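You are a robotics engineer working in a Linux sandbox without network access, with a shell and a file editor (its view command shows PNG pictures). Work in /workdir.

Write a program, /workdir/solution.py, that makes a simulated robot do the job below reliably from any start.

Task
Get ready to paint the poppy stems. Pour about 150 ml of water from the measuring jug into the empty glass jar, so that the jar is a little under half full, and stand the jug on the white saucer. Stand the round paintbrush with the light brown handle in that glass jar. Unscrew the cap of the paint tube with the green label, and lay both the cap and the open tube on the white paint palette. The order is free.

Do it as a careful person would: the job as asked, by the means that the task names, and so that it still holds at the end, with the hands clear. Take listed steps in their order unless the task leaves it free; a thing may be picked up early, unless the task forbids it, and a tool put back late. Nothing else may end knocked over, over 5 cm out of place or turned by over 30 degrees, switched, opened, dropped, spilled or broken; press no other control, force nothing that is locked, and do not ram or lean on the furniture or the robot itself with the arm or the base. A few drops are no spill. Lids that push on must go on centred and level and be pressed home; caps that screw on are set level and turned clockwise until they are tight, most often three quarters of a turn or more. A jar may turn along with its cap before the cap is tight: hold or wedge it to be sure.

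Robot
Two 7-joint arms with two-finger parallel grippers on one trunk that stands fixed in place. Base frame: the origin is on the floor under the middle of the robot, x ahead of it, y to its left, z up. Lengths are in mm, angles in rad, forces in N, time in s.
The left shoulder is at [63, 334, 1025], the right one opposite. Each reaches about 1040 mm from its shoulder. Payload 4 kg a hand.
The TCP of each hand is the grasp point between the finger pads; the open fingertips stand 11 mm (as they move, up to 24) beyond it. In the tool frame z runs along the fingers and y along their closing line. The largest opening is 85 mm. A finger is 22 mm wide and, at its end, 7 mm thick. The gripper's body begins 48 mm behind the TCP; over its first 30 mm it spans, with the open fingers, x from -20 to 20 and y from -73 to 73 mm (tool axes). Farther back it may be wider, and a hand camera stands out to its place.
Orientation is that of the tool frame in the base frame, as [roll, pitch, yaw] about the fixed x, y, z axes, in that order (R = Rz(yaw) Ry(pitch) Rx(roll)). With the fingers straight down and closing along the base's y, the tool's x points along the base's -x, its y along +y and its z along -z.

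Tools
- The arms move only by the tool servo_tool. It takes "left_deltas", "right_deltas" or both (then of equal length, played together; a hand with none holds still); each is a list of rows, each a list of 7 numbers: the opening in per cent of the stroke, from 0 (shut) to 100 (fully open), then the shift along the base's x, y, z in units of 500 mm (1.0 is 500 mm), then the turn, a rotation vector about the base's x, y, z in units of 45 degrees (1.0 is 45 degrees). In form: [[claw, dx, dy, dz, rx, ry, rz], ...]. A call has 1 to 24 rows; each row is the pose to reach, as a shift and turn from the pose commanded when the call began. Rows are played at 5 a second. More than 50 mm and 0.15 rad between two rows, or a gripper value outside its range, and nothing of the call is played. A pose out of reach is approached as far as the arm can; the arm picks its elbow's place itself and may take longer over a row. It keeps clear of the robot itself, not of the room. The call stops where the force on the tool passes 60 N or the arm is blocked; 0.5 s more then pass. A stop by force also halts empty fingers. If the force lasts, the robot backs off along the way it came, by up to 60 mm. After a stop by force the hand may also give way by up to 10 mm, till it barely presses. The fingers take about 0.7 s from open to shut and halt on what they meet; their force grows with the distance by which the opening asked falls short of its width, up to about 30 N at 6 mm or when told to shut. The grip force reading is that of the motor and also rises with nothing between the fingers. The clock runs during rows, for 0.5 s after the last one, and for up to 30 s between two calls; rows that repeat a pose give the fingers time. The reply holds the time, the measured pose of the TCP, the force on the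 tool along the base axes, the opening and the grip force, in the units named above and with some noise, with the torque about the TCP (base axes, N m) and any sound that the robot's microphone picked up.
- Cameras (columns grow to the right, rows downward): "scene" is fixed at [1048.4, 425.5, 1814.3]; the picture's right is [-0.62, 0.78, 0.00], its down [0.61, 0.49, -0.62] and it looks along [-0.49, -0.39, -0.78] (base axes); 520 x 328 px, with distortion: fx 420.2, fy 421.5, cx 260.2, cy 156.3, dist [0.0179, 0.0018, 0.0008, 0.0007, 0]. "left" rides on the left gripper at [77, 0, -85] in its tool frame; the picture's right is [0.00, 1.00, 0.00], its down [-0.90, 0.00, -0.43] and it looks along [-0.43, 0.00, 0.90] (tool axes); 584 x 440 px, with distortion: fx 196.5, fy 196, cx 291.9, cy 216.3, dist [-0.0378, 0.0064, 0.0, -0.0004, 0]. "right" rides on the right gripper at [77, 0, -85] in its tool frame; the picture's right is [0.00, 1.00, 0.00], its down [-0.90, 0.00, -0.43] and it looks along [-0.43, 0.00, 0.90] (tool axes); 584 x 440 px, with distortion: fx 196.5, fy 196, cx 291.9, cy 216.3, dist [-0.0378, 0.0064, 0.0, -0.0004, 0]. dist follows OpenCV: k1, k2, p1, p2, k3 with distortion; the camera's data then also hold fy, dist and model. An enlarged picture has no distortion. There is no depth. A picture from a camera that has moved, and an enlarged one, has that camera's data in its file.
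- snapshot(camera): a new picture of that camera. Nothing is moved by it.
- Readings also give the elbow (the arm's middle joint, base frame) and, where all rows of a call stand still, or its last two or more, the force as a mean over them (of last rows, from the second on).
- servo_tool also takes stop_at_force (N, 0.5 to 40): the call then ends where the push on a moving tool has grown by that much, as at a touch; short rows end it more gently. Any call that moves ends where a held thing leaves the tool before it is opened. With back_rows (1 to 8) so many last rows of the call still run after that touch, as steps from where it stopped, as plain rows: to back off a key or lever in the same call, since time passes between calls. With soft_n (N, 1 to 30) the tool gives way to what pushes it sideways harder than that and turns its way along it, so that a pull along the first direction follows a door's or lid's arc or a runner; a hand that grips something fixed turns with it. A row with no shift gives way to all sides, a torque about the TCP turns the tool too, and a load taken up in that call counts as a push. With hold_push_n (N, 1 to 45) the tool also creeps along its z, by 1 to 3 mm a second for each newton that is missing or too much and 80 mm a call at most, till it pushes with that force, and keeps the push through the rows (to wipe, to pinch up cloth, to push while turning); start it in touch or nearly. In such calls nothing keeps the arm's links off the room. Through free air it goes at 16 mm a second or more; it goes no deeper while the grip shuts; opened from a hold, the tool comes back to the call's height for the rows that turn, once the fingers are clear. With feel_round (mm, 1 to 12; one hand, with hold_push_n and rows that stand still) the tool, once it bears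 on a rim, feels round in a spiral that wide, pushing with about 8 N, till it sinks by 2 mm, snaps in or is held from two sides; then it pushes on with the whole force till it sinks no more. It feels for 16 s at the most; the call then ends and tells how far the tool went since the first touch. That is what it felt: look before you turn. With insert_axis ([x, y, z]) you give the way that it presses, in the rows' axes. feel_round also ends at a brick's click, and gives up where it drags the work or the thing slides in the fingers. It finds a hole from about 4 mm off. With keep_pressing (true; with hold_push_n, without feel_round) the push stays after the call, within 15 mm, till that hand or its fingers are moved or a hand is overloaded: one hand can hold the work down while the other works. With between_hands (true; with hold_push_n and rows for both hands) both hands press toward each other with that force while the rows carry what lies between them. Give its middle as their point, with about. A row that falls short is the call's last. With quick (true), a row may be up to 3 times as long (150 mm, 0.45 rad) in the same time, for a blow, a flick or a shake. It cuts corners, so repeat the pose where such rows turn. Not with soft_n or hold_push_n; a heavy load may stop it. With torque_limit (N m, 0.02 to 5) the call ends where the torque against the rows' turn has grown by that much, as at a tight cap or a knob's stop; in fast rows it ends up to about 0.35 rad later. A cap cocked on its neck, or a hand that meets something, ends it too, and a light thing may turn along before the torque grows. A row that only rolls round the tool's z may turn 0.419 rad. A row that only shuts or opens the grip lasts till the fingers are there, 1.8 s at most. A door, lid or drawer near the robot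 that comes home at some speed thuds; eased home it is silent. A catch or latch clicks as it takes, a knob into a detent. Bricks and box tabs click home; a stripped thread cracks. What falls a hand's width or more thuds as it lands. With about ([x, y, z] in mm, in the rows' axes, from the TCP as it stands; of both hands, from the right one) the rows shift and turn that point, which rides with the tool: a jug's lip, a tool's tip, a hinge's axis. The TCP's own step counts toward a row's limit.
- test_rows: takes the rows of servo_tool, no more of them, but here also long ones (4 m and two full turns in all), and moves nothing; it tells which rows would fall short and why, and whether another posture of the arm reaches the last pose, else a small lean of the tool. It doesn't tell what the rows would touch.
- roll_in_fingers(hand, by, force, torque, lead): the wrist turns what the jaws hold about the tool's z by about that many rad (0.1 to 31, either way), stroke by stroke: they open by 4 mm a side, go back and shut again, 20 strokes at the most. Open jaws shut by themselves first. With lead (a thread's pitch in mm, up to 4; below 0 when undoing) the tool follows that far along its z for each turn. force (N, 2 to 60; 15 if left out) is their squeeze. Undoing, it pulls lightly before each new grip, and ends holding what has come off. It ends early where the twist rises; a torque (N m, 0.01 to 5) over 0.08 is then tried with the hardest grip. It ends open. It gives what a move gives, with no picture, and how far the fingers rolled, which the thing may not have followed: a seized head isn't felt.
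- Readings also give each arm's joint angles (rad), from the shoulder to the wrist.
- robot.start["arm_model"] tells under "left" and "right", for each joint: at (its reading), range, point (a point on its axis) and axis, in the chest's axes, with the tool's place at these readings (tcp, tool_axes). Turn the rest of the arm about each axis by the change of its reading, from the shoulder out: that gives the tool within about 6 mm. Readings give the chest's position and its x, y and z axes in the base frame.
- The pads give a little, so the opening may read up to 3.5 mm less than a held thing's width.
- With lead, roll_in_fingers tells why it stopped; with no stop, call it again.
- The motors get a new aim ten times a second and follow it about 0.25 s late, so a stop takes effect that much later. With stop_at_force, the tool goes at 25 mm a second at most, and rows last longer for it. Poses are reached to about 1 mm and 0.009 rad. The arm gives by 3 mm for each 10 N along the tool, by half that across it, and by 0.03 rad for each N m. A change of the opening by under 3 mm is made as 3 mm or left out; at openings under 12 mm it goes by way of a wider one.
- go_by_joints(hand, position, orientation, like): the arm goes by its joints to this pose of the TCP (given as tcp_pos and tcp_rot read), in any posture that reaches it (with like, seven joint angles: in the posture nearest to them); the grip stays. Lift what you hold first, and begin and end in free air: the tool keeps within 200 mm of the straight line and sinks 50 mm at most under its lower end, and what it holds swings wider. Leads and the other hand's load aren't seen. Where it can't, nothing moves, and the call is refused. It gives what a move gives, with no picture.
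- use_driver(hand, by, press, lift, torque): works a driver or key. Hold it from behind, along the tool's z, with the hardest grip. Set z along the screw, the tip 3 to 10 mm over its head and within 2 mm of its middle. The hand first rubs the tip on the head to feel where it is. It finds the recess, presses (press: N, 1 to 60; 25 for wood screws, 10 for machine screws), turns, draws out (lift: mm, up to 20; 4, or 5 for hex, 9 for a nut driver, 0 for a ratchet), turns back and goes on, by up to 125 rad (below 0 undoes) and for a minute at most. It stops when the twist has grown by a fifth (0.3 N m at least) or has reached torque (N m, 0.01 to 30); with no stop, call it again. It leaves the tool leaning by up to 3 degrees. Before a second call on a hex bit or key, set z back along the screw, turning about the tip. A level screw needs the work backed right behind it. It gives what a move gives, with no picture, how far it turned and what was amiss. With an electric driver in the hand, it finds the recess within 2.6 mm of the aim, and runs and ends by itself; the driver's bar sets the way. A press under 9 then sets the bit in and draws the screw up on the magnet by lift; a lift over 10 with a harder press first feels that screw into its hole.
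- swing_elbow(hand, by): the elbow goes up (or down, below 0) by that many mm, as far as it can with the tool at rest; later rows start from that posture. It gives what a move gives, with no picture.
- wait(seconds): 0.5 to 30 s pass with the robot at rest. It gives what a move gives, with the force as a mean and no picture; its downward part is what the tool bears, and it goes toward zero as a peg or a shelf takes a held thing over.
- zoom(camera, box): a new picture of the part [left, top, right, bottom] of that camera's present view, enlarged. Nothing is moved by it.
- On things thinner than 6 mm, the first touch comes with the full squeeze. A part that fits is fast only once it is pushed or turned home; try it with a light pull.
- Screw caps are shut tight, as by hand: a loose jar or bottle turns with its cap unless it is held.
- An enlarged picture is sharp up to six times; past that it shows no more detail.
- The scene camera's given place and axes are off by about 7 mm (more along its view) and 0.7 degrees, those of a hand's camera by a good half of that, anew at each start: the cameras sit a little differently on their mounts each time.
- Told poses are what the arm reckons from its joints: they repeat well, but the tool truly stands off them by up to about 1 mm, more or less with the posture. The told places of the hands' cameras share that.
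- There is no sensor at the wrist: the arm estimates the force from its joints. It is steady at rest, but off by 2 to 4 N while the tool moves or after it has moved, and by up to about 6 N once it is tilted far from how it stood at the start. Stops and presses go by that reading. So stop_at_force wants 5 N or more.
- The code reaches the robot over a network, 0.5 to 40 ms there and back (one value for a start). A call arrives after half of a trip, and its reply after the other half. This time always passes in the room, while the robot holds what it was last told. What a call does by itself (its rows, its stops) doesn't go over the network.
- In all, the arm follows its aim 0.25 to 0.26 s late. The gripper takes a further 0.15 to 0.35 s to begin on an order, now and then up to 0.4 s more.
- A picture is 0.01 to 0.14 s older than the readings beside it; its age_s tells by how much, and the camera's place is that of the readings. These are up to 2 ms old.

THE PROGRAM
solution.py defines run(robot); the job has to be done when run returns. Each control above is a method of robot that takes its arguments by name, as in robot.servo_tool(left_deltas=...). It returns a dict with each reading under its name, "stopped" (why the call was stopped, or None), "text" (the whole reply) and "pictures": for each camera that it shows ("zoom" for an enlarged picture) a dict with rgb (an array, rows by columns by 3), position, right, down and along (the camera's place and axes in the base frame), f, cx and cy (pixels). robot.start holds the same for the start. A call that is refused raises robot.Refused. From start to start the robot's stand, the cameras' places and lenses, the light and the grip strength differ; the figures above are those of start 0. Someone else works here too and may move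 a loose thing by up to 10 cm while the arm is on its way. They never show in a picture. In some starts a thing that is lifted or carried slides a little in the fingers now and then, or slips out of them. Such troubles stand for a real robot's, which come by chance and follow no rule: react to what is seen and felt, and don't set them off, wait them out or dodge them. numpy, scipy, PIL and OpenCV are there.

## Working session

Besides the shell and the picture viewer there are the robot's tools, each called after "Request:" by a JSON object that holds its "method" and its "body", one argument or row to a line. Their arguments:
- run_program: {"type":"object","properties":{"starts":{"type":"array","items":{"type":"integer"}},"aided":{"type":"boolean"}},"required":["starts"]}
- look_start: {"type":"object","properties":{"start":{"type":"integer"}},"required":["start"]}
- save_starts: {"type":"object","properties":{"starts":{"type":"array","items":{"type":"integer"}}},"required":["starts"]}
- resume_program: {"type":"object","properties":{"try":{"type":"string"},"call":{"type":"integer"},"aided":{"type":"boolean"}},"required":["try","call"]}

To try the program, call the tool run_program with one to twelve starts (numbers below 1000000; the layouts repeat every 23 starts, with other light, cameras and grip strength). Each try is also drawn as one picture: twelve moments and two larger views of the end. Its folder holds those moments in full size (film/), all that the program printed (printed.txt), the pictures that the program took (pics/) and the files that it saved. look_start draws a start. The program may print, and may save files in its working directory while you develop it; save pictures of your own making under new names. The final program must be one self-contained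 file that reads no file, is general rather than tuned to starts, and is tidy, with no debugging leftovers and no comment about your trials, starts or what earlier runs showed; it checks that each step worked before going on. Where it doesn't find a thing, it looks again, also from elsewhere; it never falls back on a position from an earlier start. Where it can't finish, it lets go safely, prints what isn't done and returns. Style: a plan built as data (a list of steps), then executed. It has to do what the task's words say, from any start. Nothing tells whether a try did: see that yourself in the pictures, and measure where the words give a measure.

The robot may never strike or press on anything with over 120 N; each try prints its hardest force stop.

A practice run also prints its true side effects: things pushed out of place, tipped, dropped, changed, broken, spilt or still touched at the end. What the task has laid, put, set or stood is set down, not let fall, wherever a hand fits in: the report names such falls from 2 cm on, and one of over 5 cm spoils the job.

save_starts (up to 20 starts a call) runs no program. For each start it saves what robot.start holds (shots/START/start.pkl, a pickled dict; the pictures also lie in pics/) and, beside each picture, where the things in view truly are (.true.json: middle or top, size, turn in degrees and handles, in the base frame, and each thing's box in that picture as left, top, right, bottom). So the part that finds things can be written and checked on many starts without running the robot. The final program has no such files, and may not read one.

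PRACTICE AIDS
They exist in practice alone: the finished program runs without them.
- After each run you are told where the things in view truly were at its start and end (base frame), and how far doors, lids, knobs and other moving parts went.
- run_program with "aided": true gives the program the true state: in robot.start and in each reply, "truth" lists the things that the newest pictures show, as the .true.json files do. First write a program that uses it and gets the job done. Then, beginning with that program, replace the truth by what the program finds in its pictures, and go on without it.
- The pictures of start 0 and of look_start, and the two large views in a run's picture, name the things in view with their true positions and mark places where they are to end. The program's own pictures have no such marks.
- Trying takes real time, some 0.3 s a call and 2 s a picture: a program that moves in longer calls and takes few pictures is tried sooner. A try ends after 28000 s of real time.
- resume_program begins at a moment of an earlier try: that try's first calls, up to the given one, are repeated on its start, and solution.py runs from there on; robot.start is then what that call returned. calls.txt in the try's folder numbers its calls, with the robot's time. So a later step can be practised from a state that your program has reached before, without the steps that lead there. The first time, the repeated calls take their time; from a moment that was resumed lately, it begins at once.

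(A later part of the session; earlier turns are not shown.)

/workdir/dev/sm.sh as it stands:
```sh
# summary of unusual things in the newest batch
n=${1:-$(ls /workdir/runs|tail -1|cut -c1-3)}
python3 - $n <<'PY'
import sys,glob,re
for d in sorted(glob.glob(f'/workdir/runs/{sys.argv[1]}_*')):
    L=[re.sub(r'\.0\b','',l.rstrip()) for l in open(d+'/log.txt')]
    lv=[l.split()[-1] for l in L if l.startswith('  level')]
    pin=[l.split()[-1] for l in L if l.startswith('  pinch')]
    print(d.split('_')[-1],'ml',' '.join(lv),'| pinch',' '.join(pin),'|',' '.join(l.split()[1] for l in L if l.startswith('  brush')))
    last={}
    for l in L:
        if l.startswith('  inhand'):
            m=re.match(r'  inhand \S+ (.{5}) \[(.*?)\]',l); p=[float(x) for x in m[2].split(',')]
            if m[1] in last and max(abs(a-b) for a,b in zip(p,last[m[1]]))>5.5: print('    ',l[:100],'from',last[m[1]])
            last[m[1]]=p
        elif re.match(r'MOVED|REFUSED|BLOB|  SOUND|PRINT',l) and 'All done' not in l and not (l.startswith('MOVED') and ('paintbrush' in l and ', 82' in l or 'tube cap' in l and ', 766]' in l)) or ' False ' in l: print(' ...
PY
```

Request:
{"method": "run_program", "body": {
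  "starts": [40,41,42,43,44,45,46,47,48,49,50,51],
  "aided": true
}}

```text
start 40: the program ran to its end; ended at 721 s after 342 calls; force stops 0; side effects: none; picture: runs/043_start40/film.png
truly, at the start (base frame, mm): measuring jug middle [530.0, -295.0, 822.0], turned -90.0 degrees; glass jar middle [590.0, -160.0, 802.0], turned -90.0 degrees; saucer middle [730.0, -410.0, 760.0], turned -90.0 degrees; round paintbrush middle [528.0, -26.0, 769.0], turned 168.0 degrees; sap green paint tube middle [461.0, -143.0, 757.0], turned 1.0 degrees; paint palette middle [467.0, 366.0, 765.0], turned -84.0 degrees; poppy page middle [539.0, 69.0, 765.0], turned to -0.0 degrees (shut 0.0, open 160.0); sketchbook middle [533.0, 80.0, 761.0], turned -61.0 degrees; tube cap middle [460.0, -104.0, 759.0], turned 1.0 degrees
truly, at the end (base frame, mm): measuring jug middle [720.0, -399.0, 834.0], turned 133.0 degrees; glass jar middle [590.0, -160.0, 802.0], turned -90.0 degrees; saucer middle [730.0, -410.0, 760.0], turned -91.0 degrees; round paintbrush middle [594.0, -151.0, 825.0], turned -39.0 degrees; sap green paint tube middle [525.0, 304.0, 768.0], turned -33.0 degrees; paint palette middle [467.0, 366.0, 765.0], turned -84.0 degrees; tube cap middle [521.0, 404.0, 766.0], turned 88.0 degrees; palette lid middle [466.0, 362.0, 754.0], turned -84.0 degrees; pencil sketch middle [514.0, 641.0, 750.0], its own corners [[397.0, 780.0, 751.0], [422.0, 484.0, 750.0], [631.0, 502.0, 750.0], [606.0, 798.0, 750.0]], 100% lying open; terracotta water pot middle [695.0, 280.0, 795.0], turned -90.0 degrees
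truly, parts that move: poppy page turns from 0 (shut) to 160 (open) degrees: -0 at the start, -0 to -0 on the way, -0 at the end; bamboo slats turns from 62 (shut) to 0 (open) degrees: 62.3 at the start, 62.3 to 62.3 on the way, 62.3 at the end; bamboo slats turns from 115 (shut) to 0 (open) degrees: 115.5 at the start, 115.5 to 115.5 on the way, 115.5 at the end; bamboo slats turns from 30 (shut) to 0 (open) degrees: 2.3 at the start, 2.3 to 2.3 on the way, 2.3 at the end; bamboo slats turns from 30 (shut) to 0 (open) degrees: -0 at the start, -0 to -0 on the way, -0 at the end; bamboo slats turns from 62 (shut) to 0 (open) degrees: 62.3 at the start, 62.3 to 62.3 on the way, 62.3 at the end; bamboo slats turns from 115 (shut) to 0 (open) degrees: 115.5 at the start, 115.5 to 115.5 on the way, 115.5 at the end; bamboo slats turns from 30 (shut) to 0 (open) degrees: 0 at the start, 0 to 0 on the way, 0 at the end
pour: no water is seen to arrive in the jar
pour: no water is seen to arrive in the jar
pour: no water is seen to arrive in the jar
pour: no water is seen to arrive in the jar
pour: no water is seen to arrive in the jar
pour: no water is seen to arrive in the jar
Not done: 150 ml of water are in the jar

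start 41: the program ran to its end; ended at 490 s after 195 calls; force stops 0; side effects: none; picture: runs/043_start41/film.png
truly, at the start (base frame, mm): measuring jug middle [530.0, -295.0, 822.0], turned -90.0 degrees; glass jar middle [590.0, -160.0, 802.0], turned -90.0 degrees; saucer middle [730.0, -410.0, 760.0], turned -90.0 degrees; round paintbrush middle [528.0, -26.0, 769.0], turned 168.0 degrees; sap green paint tube middle [461.0, -143.0, 757.0], turned 1.0 degrees; paint palette middle [467.0, 366.0, 765.0], turned -84.0 degrees; poppy page middle [539.0, 69.0, 765.0], turned to -0.0 degrees (shut 0.0, open 160.0); sketchbook middle [533.0, 80.0, 761.0], turned -61.0 degrees; tube cap middle [460.0, -104.0, 759.0], turned 1.0 degrees; violet paint tube middle [712.0, 175.0, 760.0], turned 6.0 degrees; orange paint tube middle [737.0, 105.0, 754.0], turned -82.0 degrees; brass hook middle [873.0, 172.0, 899.0], turned to 80.0 degrees (shut 0.0, open 80.0); mauve paint tube middle [748.0, 155.0, 767.0], turned -51.0 degrees; lemon yellow paint tube middle [752.0, 94.0, 757.0], turned -80.0 degrees; cobalt blue paint tube middle [739.0, 178.0, 765.0], turned -41.0 degrees; deep yellow paint tube middle [757.0, 77.0, 755.0], turned -75.0 degrees
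truly, at the end (base frame, mm): measuring jug middle [719.0, -401.0, 834.0], turned 134.0 degrees; glass jar middle [590.0, -160.0, 802.0], turned -90.0 degrees; saucer middle [729.0, -410.0, 760.0], turned -90.0 degrees; round paintbrush middle [593.0, -151.0, 825.0], turned -31.0 degrees; sap green paint tube middle [529.0, 309.0, 768.0], turned -34.0 degrees; paint palette middle [467.0, 366.0, 765.0], turned -84.0 degrees; tube cap middle [521.0, 405.0, 766.0], turned 90.0 degrees; palette lid middle [466.0, 362.0, 754.0], turned -84.0 degrees; pencil sketch middle [514.0, 641.0, 750.0], its own corners [[397.0, 780.0, 751.0], [422.0, 484.0, 750.0], [631.0, 502.0, 750.0], [606.0, 798.0, 750.0]], 100% lying open; terracotta water pot middle [695.0, 280.0, 795.0], turned -90.0 degrees
truly, parts that move: poppy page turns from 0 (shut) to 160 (open) degrees: -0 at the start, -0 to -0 on the way, -0 at the end; brass hook turns from 0 (shut) to 80 (open) degrees: 80 at the start, 80 to 80 on the way, 80 at the end; wooden paint box lid turns from 0 (shut) to 112 (open) degrees: 112 at the start, 112 to 112 on the way, 112 at the end; bamboo slats turns from 62 (shut) to 0 (open) degrees: 62.3 at the start, 62.3 to 62.3 on the way, 62.3 at the end; bamboo slats turns from 115 (shut) to 0 (open) degrees: 115.5 at the start, 115.5 to 115.5 on the way, 115.5 at the end; bamboo slats turns from 30 (shut) to 0 (open) degrees: 2.3 at the start, 2.3 to 2.3 on the way, 2.3 at the end; bamboo slats turns from 30 (shut) to 0 (open) degrees: -0 at the start, -0 to -0 on the way, -0 at the end; bamboo slats turns from 115 (shut) to 0 (open) degrees: 115.5 at the start, 115.5 to 115.5 on the way, 115.5 at the end
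All done.

start 42: the program ran to its end; ended at 498 s after 195 calls; force stops 0; side effects: none; picture: runs/043_start42/film.png
truly, at the start (base frame, mm): measuring jug middle [530.0, -295.0, 822.0], turned -90.0 degrees; glass jar middle [590.0, -160.0, 802.0], turned -90.0 degrees; saucer middle [730.0, -410.0, 760.0], turned -90.0 degrees; round paintbrush middle [528.0, -26.0, 769.0], turned 168.0 degrees; sap green paint tube middle [461.0, -143.0, 757.0], turned 1.0 degrees; paint palette middle [467.0, 366.0, 765.0], turned -84.0 degrees; poppy page middle [539.0, 69.0, 765.0], turned to -0.0 degrees (shut 0.0, open 160.0); sketchbook middle [533.0, 80.0, 761.0], turned -61.0 degrees; tube cap middle [460.0, -104.0, 759.0], turned 1.0 degrees; palette lid middle [466.0, 362.0, 754.0], turned -84.0 degrees; violet paint tube middle [712.0, 175.0, 760.0], turned 6.0 degrees; terracotta water pot middle [695.0, 280.0, 795.0], turned -90.0 degrees
truly, at the end (base frame, mm): measuring jug middle [718.0, -399.0, 834.0], turned 136.0 degrees; glass jar middle [590.0, -160.0, 802.0], turned -90.0 degrees; saucer middle [729.0, -410.0, 760.0], turned -89.0 degrees; round paintbrush middle [595.0, -151.0, 825.0], turned -28.0 degrees; sap green paint tube middle [529.0, 307.0, 768.0], turned -37.0 degrees; paint palette middle [467.0, 366.0, 765.0], turned -84.0 degrees; tube cap middle [524.0, 405.0, 766.0], turned 89.0 degrees; palette lid middle [466.0, 362.0, 754.0], turned -84.0 degrees; pencil sketch middle [514.0, 641.0, 750.0], its own corners [[397.0, 780.0, 751.0], [422.0, 484.0, 750.0], [631.0, 502.0, 750.0], [606.0, 798.0, 750.0]], 100% lying open; terracotta water pot middle [695.0, 280.0, 795.0], turned -90.0 degrees
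truly, parts that move: poppy page turns from 0 (shut) to 160 (open) degrees: -0 at the start, -0 to -0 on the way, -0 at the end; brass hook turns from 0 (shut) to 80 (open) degrees: 80 at the start, 80 to 80 on the way, 80 at the end; bamboo slats turns from 62 (shut) to 0 (open) degrees: 62.3 at the start, 62.3 to 62.3 on the way, 62.3 at the end; bamboo slats turns from 115 (shut) to 0 (open) degrees: 115.5 at the start, 115.5 to 115.5 on the way, 115.5 at the end; bamboo slats turns from 30 (shut) to 0 (open) degrees: 2.3 at the start, 2.3 to 2.3 on the way, 2.3 at the end; bamboo slats turns from 30 (shut) to 0 (open) degrees: -0 at the start, -0 to -0 on the way, -0 at the end; bamboo slats turns from 115 (shut) to 0 (open) degrees: 115.5 at the start, 115.5 to 115.5 on the way, 115.5 at the end; bamboo slats turns from 30 (shut) to 0 (open) degrees: 0 at the start, 0 to 0 on the way, 0 at the end
All done.

start 43: the program ran to its end; ended at 502 s after 199 calls; force stops 0; side effects: none; picture: runs/043_start43/film.png
truly, at the start (base frame, mm): measuring jug middle [530.0, -295.0, 822.0], turned -90.0 degrees; glass jar middle [590.0, -160.0, 802.0], turned -90.0 degrees; saucer middle [730.0, -410.0, 760.0], turned -90.0 degrees; round paintbrush middle [528.0, -26.0, 769.0], turned 168.0 degrees; sap green paint tube middle [461.0, -143.0, 757.0], turned 1.0 degrees; paint palette middle [467.0, 366.0, 765.0], turned -84.0 degrees; poppy page middle [539.0, 69.0, 765.0], turned to -0.0 degrees (shut 0.0, open 160.0); sketchbook middle [533.0, 80.0, 761.0], turned -61.0 degrees; tube cap middle [460.0, -104.0, 759.0], turned 1.0 degrees; violet paint tube middle [712.0, 175.0, 760.0], turned 6.0 degrees
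truly, at the end (base frame, mm): measuring jug middle [719.0, -399.0, 834.0], turned 134.0 degrees; glass jar middle [590.0, -160.0, 802.0], turned -90.0 degrees; saucer middle [729.0, -410.0, 760.0], turned -89.0 degrees; round paintbrush middle [594.0, -151.0, 825.0], turned -33.0 degrees; sap green paint tube middle [527.0, 307.0, 768.0], turned -36.0 degrees; paint palette middle [467.0, 366.0, 765.0], turned -84.0 degrees; tube cap middle [522.0, 405.0, 766.0], turned 89.0 degrees; palette lid middle [466.0, 362.0, 754.0], turned -84.0 degrees; pencil sketch middle [514.0, 641.0, 750.0], its own corners [[397.0, 780.0, 751.0], [422.0, 484.0, 750.0], [631.0, 502.0, 750.0], [606.0, 798.0, 750.0]], 100% lying open; terracotta water pot middle [695.0, 280.0, 795.0], turned -90.0 degrees
truly, parts that move: poppy page turns from 0 (shut) to 160 (open) degrees: -0 at the start, -0 to -0 on the way, -0 at the end; brass hook turns from 0 (shut) to 80 (open) degrees: 80 at the start, 80 to 80 on the way, 80 at the end; bamboo slats turns from 62 (shut) to 0 (open) degrees: 62.3 at the start, 62.3 to 62.3 on the way, 62.3 at the end; bamboo slats turns from 115 (shut) to 0 (open) degrees: 115.5 at the start, 115.5 to 115.5 on the way, 115.5 at the end; bamboo slats turns from 30 (shut) to 0 (open) degrees: 2.3 at the start, 2.3 to 2.3 on the way, 2.3 at the end; bamboo slats turns from 30 (shut) to 0 (open) degrees: -0 at the start, -0 to -0 on the way, -0 at the end; bamboo slats turns from 30 (shut) to 0 (open) degrees: 0 at the start, 0 to 0 on the way, 0 at the end; bamboo slats turns from 34 (shut) to 0 (open) degrees: 33.7 at the start, 33.7 to 33.7 on the way, 33.7 at the end
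All done.

start 44: the program ran to its end; ended at 490 s after 194 calls; force stops 0; side effects: none; picture: runs/043_start44/film.png
truly, at the start (base frame, mm): measuring jug middle [530.0, -295.0, 822.0], turned -90.0 degrees; glass jar middle [590.0, -160.0, 802.0], turned -90.0 degrees; saucer middle [730.0, -410.0, 760.0], turned -90.0 degrees; round paintbrush middle [528.0, -26.0, 769.0], turned 168.0 degrees; sap green paint tube middle [461.0, -143.0, 757.0], turned 1.0 degrees; paint palette middle [467.0, 366.0, 765.0], turned -84.0 degrees; tube cap middle [460.0, -104.0, 759.0], turned 1.0 degrees; poppy page middle [539.0, 69.0, 765.0], turned to -0.0 degrees (shut 0.0, open 160.0); sketchbook middle [533.0, 80.0, 761.0], turned -61.0 degrees
truly, at the end (base frame, mm): measuring jug middle [718.0, -400.0, 834.0], turned 141.0 degrees; glass jar middle [590.0, -160.0, 802.0], turned -90.0 degrees; saucer middle [729.0, -409.0, 760.0], turned -90.0 degrees; round paintbrush middle [593.0, -151.0, 825.0], turned -34.0 degrees; sap green paint tube middle [527.0, 304.0, 768.0], turned -35.0 degrees; paint palette middle [467.0, 366.0, 765.0], turned -84.0 degrees; tube cap middle [519.0, 401.0, 766.0], turned 93.0 degrees; palette lid middle [466.0, 362.0, 754.0], turned -84.0 degrees; pencil sketch middle [514.0, 641.0, 750.0], its own corners [[397.0, 780.0, 751.0], [422.0, 484.0, 750.0], [631.0, 502.0, 750.0], [606.0, 798.0, 750.0]], 100% lying open; terracotta water pot middle [695.0, 280.0, 795.0], turned -90.0 degrees
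truly, parts that move: poppy page turns from 0 (shut) to 160 (open) degrees: -0 at the start, -0 to -0 on the way, -0 at the end; brass hook turns from 0 (shut) to 80 (open) degrees: 80 at the start, 80 to 80 on the way, 80 at the end; bamboo slats turns from 62 (shut) to 0 (open) degrees: 62.3 at the start, 62.3 to 62.3 on the way, 62.3 at the end; bamboo slats turns from 115 (shut) to 0 (open) degrees: 115.5 at the start, 115.5 to 115.5 on the way, 115.5 at the end; bamboo slats turns from 30 (shut) to 0 (open) degrees: 2.3 at the start, 2.3 to 2.3 on the way, 2.3 at the end; bamboo slats turns from 30 (shut) to 0 (open) degrees: -0 at the start, -0 to -0 on the way, -0 at the end; bamboo slats turns from 30 (shut) to 0 (open) degrees: 0 at the start, 0 to 0 on the way, 0 at the end; bamboo slats turns from 34 (shut) to 0 (open) degrees: 33.7 at the start, 33.7 to 33.7 on the way, 33.7 at the end
All done.

start 45: the program ran to its end; ended at 522 s after 213 calls; force stops 0; side effects: none; picture: runs/043_start45/film.png
truly, at the start (base frame, mm): measuring jug middle [530.0, -295.0, 822.0], turned -90.0 degrees; glass jar middle [590.0, -160.0, 802.0], turned -90.0 degrees; saucer middle [730.0, -410.0, 760.0], turned -90.0 degrees; round paintbrush middle [528.0, -26.0, 769.0], turned 168.0 degrees; sap green paint tube middle [461.0, -143.0, 757.0], turned 1.0 degrees; paint palette middle [467.0, 366.0, 765.0], turned -84.0 degrees; tube cap middle [460.0, -104.0, 759.0], turned 1.0 degrees; poppy page middle [539.0, 69.0, 765.0], turned to -0.0 degrees (shut 0.0, open 160.0); sketchbook middle [533.0, 80.0, 761.0], turned -61.0 degrees
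truly, at the end (base frame, mm): measuring jug middle [717.0, -400.0, 834.0], turned 138.0 degrees; glass jar middle [590.0, -160.0, 802.0], turned -90.0 degrees; saucer middle [729.0, -410.0, 760.0], turned -90.0 degrees; round paintbrush middle [593.0, -151.0, 825.0], turned -32.0 degrees; sap green paint tube middle [530.0, 307.0, 768.0], turned -38.0 degrees; paint palette middle [467.0, 365.0, 765.0], turned -84.0 degrees; tube cap middle [525.0, 407.0, 766.0], turned 90.0 degrees; palette lid middle [466.0, 362.0, 754.0], turned -84.0 degrees; pencil sketch middle [514.0, 641.0, 750.0], its own corners [[397.0, 780.0, 751.0], [422.0, 484.0, 750.0], [631.0, 502.0, 750.0], [606.0, 798.0, 750.0]], 100% lying open; terracotta water pot middle [695.0, 280.0, 795.0], turned -90.0 degrees
truly, parts that move: poppy page turns from 0 (shut) to 160 (open) degrees: -0 at the start, -0 to -0 on the way, -0 at the end; wooden paint box lid turns from 0 (shut) to 112 (open) degrees: 112 at the start, 112 to 112 on the way, 112 at the end; bamboo slats turns from 62 (shut) to 0 (open) degrees: 62.3 at the start, 62.3 to 62.3 on the way, 62.3 at the end; bamboo slats turns from 115 (shut) to 0 (open) degrees: 115.5 at the start, 115.5 to 115.5 on the way, 115.5 at the end; bamboo slats turns from 30 (shut) to 0 (open) degrees: 2.3 at the start, 2.3 to 2.3 on the way, 2.3 at the end; bamboo slats turns from 30 (shut) to 0 (open) degrees: -0 at the start, -0 to -0 on the way, -0 at the end; bamboo slats turns from 115 (shut) to 0 (open) degrees: 115.5 at the start, 115.5 to 115.5 on the way, 115.5 at the end; bamboo slats turns from 30 (shut) to 0 (open) degrees: 0 at the start, 0 to 0 on the way, 0 at the end
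take_jug: the jug has slid down in the fingers
All done.

start 46: the program ran to its end; ended at 483 s after 195 calls; force stops 0; side effects: none; picture: runs/043_start46/film.png
truly, at the start (base frame, mm): measuring jug middle [580.0, -295.0, 822.0], turned -90.0 degrees; glass jar middle [640.0, -160.0, 802.0], turned -90.0 degrees; saucer middle [780.0, -410.0, 760.0], turned -90.0 degrees; round paintbrush middle [578.0, -26.0, 769.0], turned 168.0 degrees; sap green paint tube middle [511.0, -143.0, 757.0], turned 1.0 degrees; paint palette middle [517.0, 366.0, 765.0], turned -84.0 degrees
truly, at the end (base frame, mm): measuring jug middle [769.0, -401.0, 834.0], turned 134.0 degrees; glass jar middle [640.0, -160.0, 802.0], turned -90.0 degrees; saucer middle [779.0, -410.0, 760.0], turned -88.0 degrees; round paintbrush middle [644.0, -151.0, 825.0], turned -33.0 degrees; sap green paint tube middle [579.0, 308.0, 768.0], turned -39.0 degrees; paint palette middle [517.0, 366.0, 765.0], turned -84.0 degrees; tube cap middle [572.0, 404.0, 766.0], turned 90.0 degrees; palette lid middle [516.0, 362.0, 754.0], turned -84.0 degrees; pencil sketch middle [564.0, 641.0, 750.0], its own corners [[447.0, 780.0, 751.0], [472.0, 484.0, 750.0], [681.0, 502.0, 750.0], [656.0, 798.0, 750.0]], 100% lying open
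truly, parts that move: poppy page turns from 0 (shut) to 160 (open) degrees: -0 at the start, -0 to -0 on the way, -0 at the end; bamboo slats turns from 62 (shut) to 0 (open) degrees: 62.3 at the start, 62.3 to 62.3 on the way, 62.3 at the end; bamboo slats turns from 115 (shut) to 0 (open) degrees: 115.5 at the start, 115.5 to 115.5 on the way, 115.5 at the end; bamboo slats turns from 62 (shut) to 0 (open) degrees: 62.3 at the start, 62.3 to 62.3 on the way, 62.3 at the end; bamboo slats turns from 30 (shut) to 0 (open) degrees: -0 at the start, -0 to -0 on the way, -0 at the end; bamboo slats turns from 115 (shut) to 0 (open) degrees: 115.5 at the start, 115.5 to 115.5 on the way, 115.5 at the end; bamboo slats turns from 30 (shut) to 0 (open) degrees: 2.3 at the start, 2.3 to 2.3 on the way, 2.3 at the end; bamboo slats turns from 30 (shut) to 0 (open) degrees: 0 at the start, 0 to 0 on the way, 0 at the end
All done.

start 47: the program ran to its end; ended at 491 s after 195 calls; force stops 0; side effects: none; picture: runs/043_start47/film.png
truly, at the start (base frame, mm): measuring jug middle [530.0, -345.0, 822.0], turned -90.0 degrees; glass jar middle [590.0, -210.0, 802.0], turned -90.0 degrees; saucer middle [730.0, -460.0, 760.0], turned -90.0 degrees; round paintbrush middle [528.0, -76.0, 769.0], turned 168.0 degrees; sap green paint tube middle [461.0, -193.0, 757.0], turned 1.0 degrees; paint palette middle [467.0, 316.0, 765.0], turned -84.0 degrees; poppy page middle [539.0, 19.0, 765.0], turned to -0.0 degrees (shut 0.0, open 160.0); sketchbook middle [533.0, 30.0, 761.0], turned -61.0 degrees; violet paint tube middle [712.0, 125.0, 760.0], turned 6.0 degrees; terracotta water pot middle [695.0, 230.0, 795.0], turned -90.0 degrees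; cobalt blue paint tube middle [739.0, 128.0, 765.0], turned -41.0 degrees; mauve paint tube middle [748.0, 105.0, 767.0], turned -51.0 degrees; orange paint tube middle [737.0, 55.0, 754.0], turned -82.0 degrees; tube cap middle [754.0, 83.0, 760.0], turned 97.0 degrees; wooden paint box middle [749.0, 124.0, 765.0], turned -84.0 degrees; lemon yellow paint tube middle [752.0, 44.0, 757.0], turned -80.0 degrees
truly, at the end (base frame, mm): measuring jug middle [718.0, -450.0, 834.0], turned 135.0 degrees; glass jar middle [590.0, -210.0, 802.0], turned -90.0 degrees; saucer middle [729.0, -460.0, 760.0], turned -90.0 degrees; round paintbrush middle [594.0, -201.0, 825.0], turned -31.0 degrees; sap green paint tube middle [527.0, 263.0, 768.0], turned -37.0 degrees; paint palette middle [467.0, 316.0, 765.0], turned -84.0 degrees; tube cap middle [523.0, 361.0, 766.0], turned 89.0 degrees; palette lid middle [466.0, 312.0, 754.0], turned -84.0 degrees; pencil sketch middle [514.0, 591.0, 750.0], its own corners [[397.0, 730.0, 751.0], [422.0, 434.0, 750.0], [631.0, 452.0, 750.0], [606.0, 748.0, 750.0]], 100% lying open; poppy study card middle [700.0, -280.0, 750.0], turned -86.0 degrees
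truly, parts that move: poppy page turns from 0 (shut) to 160 (open) degrees: -0 at the start, -0 to -0 on the way, -0 at the end; brass hook turns from 0 (shut) to 80 (open) degrees: 80 at the start, 80 to 80 on the way, 80 at the end; bamboo slats turns from 62 (shut) to 0 (open) degrees: 62.3 at the start, 62.3 to 62.3 on the way, 62.3 at the end; bamboo slats turns from 30 (shut) to 0 (open) degrees: 2.3 at the start, 2.3 to 2.3 on the way, 2.3 at the end; bamboo slats turns from 115 (shut) to 0 (open) degrees: 115.5 at the start, 115.5 to 115.5 on the way, 115.5 at the end; bamboo slats turns from 30 (shut) to 0 (open) degrees: -0 at the start, -0 to -0 on the way, -0 at the end; bamboo slats turns from 30 (shut) to 0 (open) degrees: 0 at the start, 0 to 0 on the way, 0 at the end
All done.

start 48: the program ran to its end; ended at 500 s after 201 calls; force stops 0; side effects: none; picture: runs/043_start48/film.png
truly, at the start (base frame, mm): measuring jug middle [530.0, -295.0, 822.0], turned -90.0 degrees; glass jar middle [590.0, -160.0, 802.0], turned -90.0 degrees; saucer middle [730.0, -410.0, 760.0], turned -90.0 degrees; round paintbrush middle [528.0, -26.0, 769.0], turned 168.0 degrees; sap green paint tube middle [461.0, -143.0, 757.0], turned 1.0 degrees; paint palette middle [467.0, 366.0, 765.0], turned -84.0 degrees; poppy page middle [539.0, 69.0, 765.0], turned to -0.0 degrees (shut 0.0, open 160.0); sketchbook middle [533.0, 80.0, 761.0], turned -61.0 degrees; tube cap middle [460.0, -104.0, 759.0], turned 1.0 degrees; palette lid middle [466.0, 362.0, 754.0], turned -84.0 degrees; terracotta water pot middle [695.0, 280.0, 795.0], turned -90.0 degrees; violet paint tube middle [712.0, 175.0, 760.0], turned 6.0 degrees; cobalt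 blue paint tube middle [739.0, 178.0, 765.0], turned -41.0 degrees; orange paint tube middle [737.0, 105.0, 754.0], turned -82.0 degrees; mauve paint tube middle [748.0, 155.0, 767.0], turned -51.0 degrees; wooden paint box middle [749.0, 174.0, 765.0], turned -84.0 degrees
truly, at the end (base frame, mm): measuring jug middle [720.0, -400.0, 834.0], turned 135.0 degrees; glass jar middle [590.0, -160.0, 802.0], turned -90.0 degrees; saucer middle [730.0, -410.0, 760.0], turned -90.0 degrees; round paintbrush middle [594.0, -151.0, 825.0], turned -35.0 degrees; sap green paint tube middle [525.0, 306.0, 768.0], turned -35.0 degrees; paint palette middle [467.0, 366.0, 765.0], turned -84.0 degrees; tube cap middle [518.0, 403.0, 766.0], turned 89.0 degrees; palette lid middle [466.0, 362.0, 754.0], turned -84.0 degrees; pencil sketch middle [514.0, 641.0, 750.0], its own corners [[397.0, 780.0, 751.0], [422.0, 484.0, 750.0], [631.0, 502.0, 750.0], [606.0, 798.0, 750.0]], 100% lying open; terracotta water pot middle [695.0, 280.0, 795.0], turned -90.0 degrees
truly, parts that move: poppy page turns from 0 (shut) to 160 (open) degrees: -0 at the start, -0 to -0 on the way, -0 at the end; wooden paint box lid turns from 0 (shut) to 112 (open) degrees: 112 at the start, 112 to 112 on the way, 112 at the end; bamboo slats turns from 62 (shut) to 0 (open) degrees: 62.3 at the start, 62.3 to 62.3 on the way, 62.3 at the end; bamboo slats turns from 115 (shut) to 0 (open) degrees: 115.5 at the start, 115.5 to 115.5 on the way, 115.5 at the end; bamboo slats turns from 30 (shut) to 0 (open) degrees: 2.3 at the start, 2.3 to 2.3 on the way, 2.3 at the end; bamboo slats turns from 30 (shut) to 0 (open) degrees: -0 at the start, -0 to -0 on the way, -0 at the end; bamboo slats turns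 from 62 (shut) to 0 (open) degrees: 62.3 at the start, 62.3 to 62.3 on the way, 62.3 at the end; bamboo slats turns from 30 (shut) to 0 (open) degrees: 0 at the start, 0 to 0 on the way, 0 at the end
All done.

start 49: the program ran to its end; ended at 491 s after 194 calls; force stops 0; side effects: none; picture: runs/043_start49/film.png
truly, at the start (base frame, mm): measuring jug middle [580.0, -295.0, 822.0], turned -90.0 degrees; glass jar middle [640.0, -160.0, 802.0], turned -90.0 degrees; saucer middle [780.0, -410.0, 760.0], turned -90.0 degrees; round paintbrush middle [578.0, -26.0, 769.0], turned 168.0 degrees; sap green paint tube middle [511.0, -143.0, 757.0], turned 1.0 degrees; paint palette middle [517.0, 366.0, 765.0], turned -84.0 degrees; poppy page middle [589.0, 69.0, 765.0], turned to -0.0 degrees (shut 0.0, open 160.0); sketchbook middle [583.0, 80.0, 761.0], turned -61.0 degrees; tube cap middle [510.0, -104.0, 759.0], turned 1.0 degrees
truly, at the end (base frame, mm): measuring jug middle [768.0, -399.0, 834.0], turned 137.0 degrees; glass jar middle [640.0, -160.0, 802.0], turned -90.0 degrees; saucer middle [779.0, -410.0, 760.0], turned -88.0 degrees; round paintbrush middle [644.0, -151.0, 825.0], turned -33.0 degrees; sap green paint tube middle [580.0, 310.0, 768.0], turned -37.0 degrees; paint palette middle [517.0, 366.0, 765.0], turned -84.0 degrees; palette lid middle [516.0, 362.0, 754.0], turned -84.0 degrees; tube cap middle [573.0, 406.0, 766.0], turned 90.0 degrees; pencil sketch middle [564.0, 641.0, 750.0], its own corners [[447.0, 780.0, 751.0], [472.0, 484.0, 750.0], [681.0, 502.0, 750.0], [656.0, 798.0, 750.0]], 100% lying open
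truly, parts that move: poppy page turns from 0 (shut) to 160 (open) degrees: -0 at the start, -0 to -0 on the way, -0 at the end; bamboo slats turns from 115 (shut) to 0 (open) degrees: 115.5 at the start, 115.5 to 115.5 on the way, 115.5 at the end; bamboo slats turns from 62 (shut) to 0 (open) degrees: 62.3 at the start, 62.3 to 62.3 on the way, 62.3 at the end; bamboo slats turns from 30 (shut) to 0 (open) degrees: -0 at the start, -0 to -0 on the way, -0 at the end; bamboo slats turns from 30 (shut) to 0 (open) degrees: 2.3 at the start, 2.3 to 2.3 on the way, 2.3 at the end; bamboo slats turns from 30 (shut) to 0 (open) degrees: 0 at the start, 0 to 0 on the way, 0 at the end
All done.

start 50: the program ran to its end; ended at 491 s after 196 calls; force stops 0; side effects: none; picture: runs/043_start50/film.png
truly, at the start (base frame, mm): measuring jug middle [530.0, -345.0, 822.0], turned -90.0 degrees; glass jar middle [590.0, -210.0, 802.0], turned -90.0 degrees; saucer middle [730.0, -460.0, 760.0], turned -90.0 degrees; round paintbrush middle [528.0, -76.0, 769.0], turned 168.0 degrees; sap green paint tube middle [461.0, -193.0, 757.0], turned 1.0 degrees; paint palette middle [467.0, 316.0, 765.0], turned -84.0 degrees; poppy page middle [539.0, 19.0, 765.0], turned to -0.0 degrees (shut 0.0, open 160.0); sketchbook middle [533.0, 30.0, 761.0], turned -61.0 degrees; violet paint tube middle [712.0, 125.0, 760.0], turned 6.0 degrees; terracotta water pot middle [695.0, 230.0, 795.0], turned -90.0 degrees; mauve paint tube middle [748.0, 105.0, 767.0], turned -51.0 degrees; orange paint tube middle [737.0, 55.0, 754.0], turned -82.0 degrees; cobalt blue paint tube middle [739.0, 128.0, 765.0], turned -41.0 degrees; tube cap middle [754.0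, 83.0, 760.0], turned 97.0 degrees; lemon yellow paint tube middle [752.0, 44.0, 757.0], turned -80.0 degrees; wooden paint box middle [749.0, 124.0, 765.0], turned -84.0 degrees
truly, at the end (base frame, mm): measuring jug middle [719.0, -448.0, 834.0], turned 134.0 degrees; glass jar middle [590.0, -210.0, 802.0], turned -90.0 degrees; saucer middle [730.0, -460.0, 760.0], turned -90.0 degrees; round paintbrush middle [593.0, -201.0, 825.0], turned -33.0 degrees; sap green paint tube middle [527.0, 255.0, 768.0], turned -39.0 degrees; paint palette middle [466.0, 315.0, 765.0], turned -85.0 degrees; tube cap middle [519.0, 359.0, 766.0], turned 90.0 degrees; palette lid middle [466.0, 312.0, 754.0], turned -84.0 degrees; pencil sketch middle [514.0, 591.0, 750.0], its own corners [[397.0, 730.0, 751.0], [422.0, 434.0, 750.0], [631.0, 452.0, 750.0], [606.0, 748.0, 750.0]], 100% lying open; poppy study card middle [700.0, -280.0, 750.0], turned -86.0 degrees
truly, parts that move: poppy page turns from 0 (shut) to 160 (open) degrees: -0 at the start, -0 to -0 on the way, -0 at the end; brass hook turns from 0 (shut) to 80 (open) degrees: 80 at the start, 80 to 80 on the way, 80 at the end; bamboo slats turns from 62 (shut) to 0 (open) degrees: 62.3 at the start, 62.3 to 62.3 on the way, 62.3 at the end; bamboo slats turns from 30 (shut) to 0 (open) degrees: 2.3 at the start, 2.3 to 2.3 on the way, 2.3 at the end; bamboo slats turns from 115 (shut) to 0 (open) degrees: 115.5 at the start, 115.5 to 115.5 on the way, 115.5 at the end; bamboo slats turns from 30 (shut) to 0 (open) degrees: -0 at the start, -0 to -0 on the way, -0 at the end; bamboo slats turns from 30 (shut) to 0 (open) degrees: 0 at the start, 0 to 0 on the way, 0 at the end; bamboo slats turns from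 115 (shut) to 0 (open) degrees: 115.5 at the start, 115.5 to 115.5 on the way, 115.5 at the end
All done.

start 51: the program ran to its end; ended at 500 s after 202 calls; force stops 0; side effects: none; picture: runs/043_start51/film.png
truly, at the start (base frame, mm): measuring jug middle [530.0, -295.0, 822.0], turned -90.0 degrees; glass jar middle [590.0, -160.0, 802.0], turned -90.0 degrees; saucer middle [730.0, -410.0, 760.0], turned -90.0 degrees; round paintbrush middle [528.0, -26.0, 769.0], turned 168.0 degrees; sap green paint tube middle [461.0, -143.0, 757.0], turned 1.0 degrees; paint palette middle [467.0, 366.0, 765.0], turned -84.0 degrees; tube cap middle [460.0, -104.0, 759.0], turned 1.0 degrees; poppy page middle [539.0, 69.0, 765.0], turned to -0.0 degrees (shut 0.0, open 160.0); sketchbook middle [533.0, 80.0, 761.0], turned -61.0 degrees
truly, at the end (base frame, mm): measuring jug middle [719.0, -399.0, 834.0], turned 135.0 degrees; glass jar middle [590.0, -160.0, 802.0], turned -90.0 degrees; saucer middle [730.0, -410.0, 760.0], turned -90.0 degrees; round paintbrush middle [594.0, -151.0, 825.0], turned -40.0 degrees; sap green paint tube middle [525.0, 304.0, 768.0], turned -35.0 degrees; paint palette middle [467.0, 366.0, 765.0], turned -84.0 degrees; tube cap middle [520.0, 402.0, 766.0], turned 90.0 degrees; palette lid middle [466.0, 362.0, 754.0], turned -84.0 degrees; pencil sketch middle [514.0, 641.0, 750.0], its own corners [[397.0, 780.0, 751.0], [422.0, 484.0, 750.0], [631.0, 502.0, 750.0], [606.0, 798.0, 750.0]], 100% lying open; terracotta water pot middle [695.0, 280.0, 795.0], turned -90.0 degrees
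truly, parts that move: poppy page turns from 0 (shut) to 160 (open) degrees: -0 at the start, -0 to -0 on the way, -0 at the end; wooden paint box lid turns from 0 (shut) to 112 (open) degrees: 112 at the start, 112 to 112 on the way, 112 at the end; bamboo slats turns from 62 (shut) to 0 (open) degrees: 62.3 at the start, 62.3 to 62.3 on the way, 62.3 at the end; bamboo slats turns from 115 (shut) to 0 (open) degrees: 115.5 at the start, 115.5 to 115.5 on the way, 115.5 at the end; bamboo slats turns from 30 (shut) to 0 (open) degrees: 2.3 at the start, 2.3 to 2.3 on the way, 2.3 at the end; bamboo slats turns from 30 (shut) to 0 (open) degrees: -0 at the start, -0 to -0 on the way, -0 at the end; bamboo slats turns from 62 (shut) to 0 (open) degrees: 62.3 at the start, 62.3 to 62.3 on the way, 62.3 at the end; bamboo slats turns from 115 (shut) to 0 (open) degrees: 115.5 at the start, 115.5 to 115.5 on the way, 115.5 at the end
All done.
```

```bash
cd /workdir; bash dev/sm.sh
```

```text
start40 ml 0 0 0 82.74 0 0 0 0 0 0 0 0 0 0 0 0 0 0 0 0 0 0 0 | pinch 4.2 | 0.56
     PRINT pour: no water is seen to arrive in the jar
     PRINT pour: no water is seen to arrive in the jar
     PRINT pour: no water is seen to arrive in the jar
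     PRINT pour: no water is seen to arrive in the jar
     PRINT pour: no water is seen to arrive in the jar
     PRINT pour: no water is seen to arrive in the jar
     PRINT Not done: 150 ml of water are in the jar
start41 ml 0 17.32 61.58 107.76 150.09 | pinch 3.7 | 0.56
start42 ml 0 36.56 76.97 121.23 159.71 | pinch 4.5 | 0.57
start43 ml 0 7.7 50.03 105.83 146.24 | pinch 2.9 0 5.2 | 0.54
start44 ml 0 21.17 63.5 111.61 144.32 | pinch 3.8 | 0.55
start45 ml 0 42.33 80.82 128.92 155.86 | pinch 2 4.3 | 0.55
     PRINT take_jug: the jug has slid down in the fingers
     MOVED 125.8 measuring jug [532, -299, 827] -90 -> [530, -302, 822] -96 0 tcp [442, 435, 1100] [529, -356, 894]
       inhand 142.1 g jug [0, -60, 43] z 856 -95 1 gap 48.8 23.7 from [4.0, -58.0, 67.0]
start46 ml 0 25.01 61.58 113.53 150.09 | pinch 4.2 | 0.57
start47 ml 0 28.86 69.27 113.53 150.09 | pinch 4.9 | 0.54
start48 ml 0 0 40.41 96.21 140.47 153.94 | pinch 3.4 | 0.55
start49 ml 0 11.55 55.8 98.14 152.01 | pinch 3.6 | 0.55
     MOVED 117.8 measuring jug [580, -295, 822] -90 -> [580, -298, 823] -89 0 tcp [442, 435, 1100] [579, -359, 864]
start50 ml 0 25.01 63.5 113.53 146.24 | pinch 4 | 0.54
start51 ml 0 9.62 51.95 88.51 136.62 157.79 | pinch 3.8 | 0.56
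```

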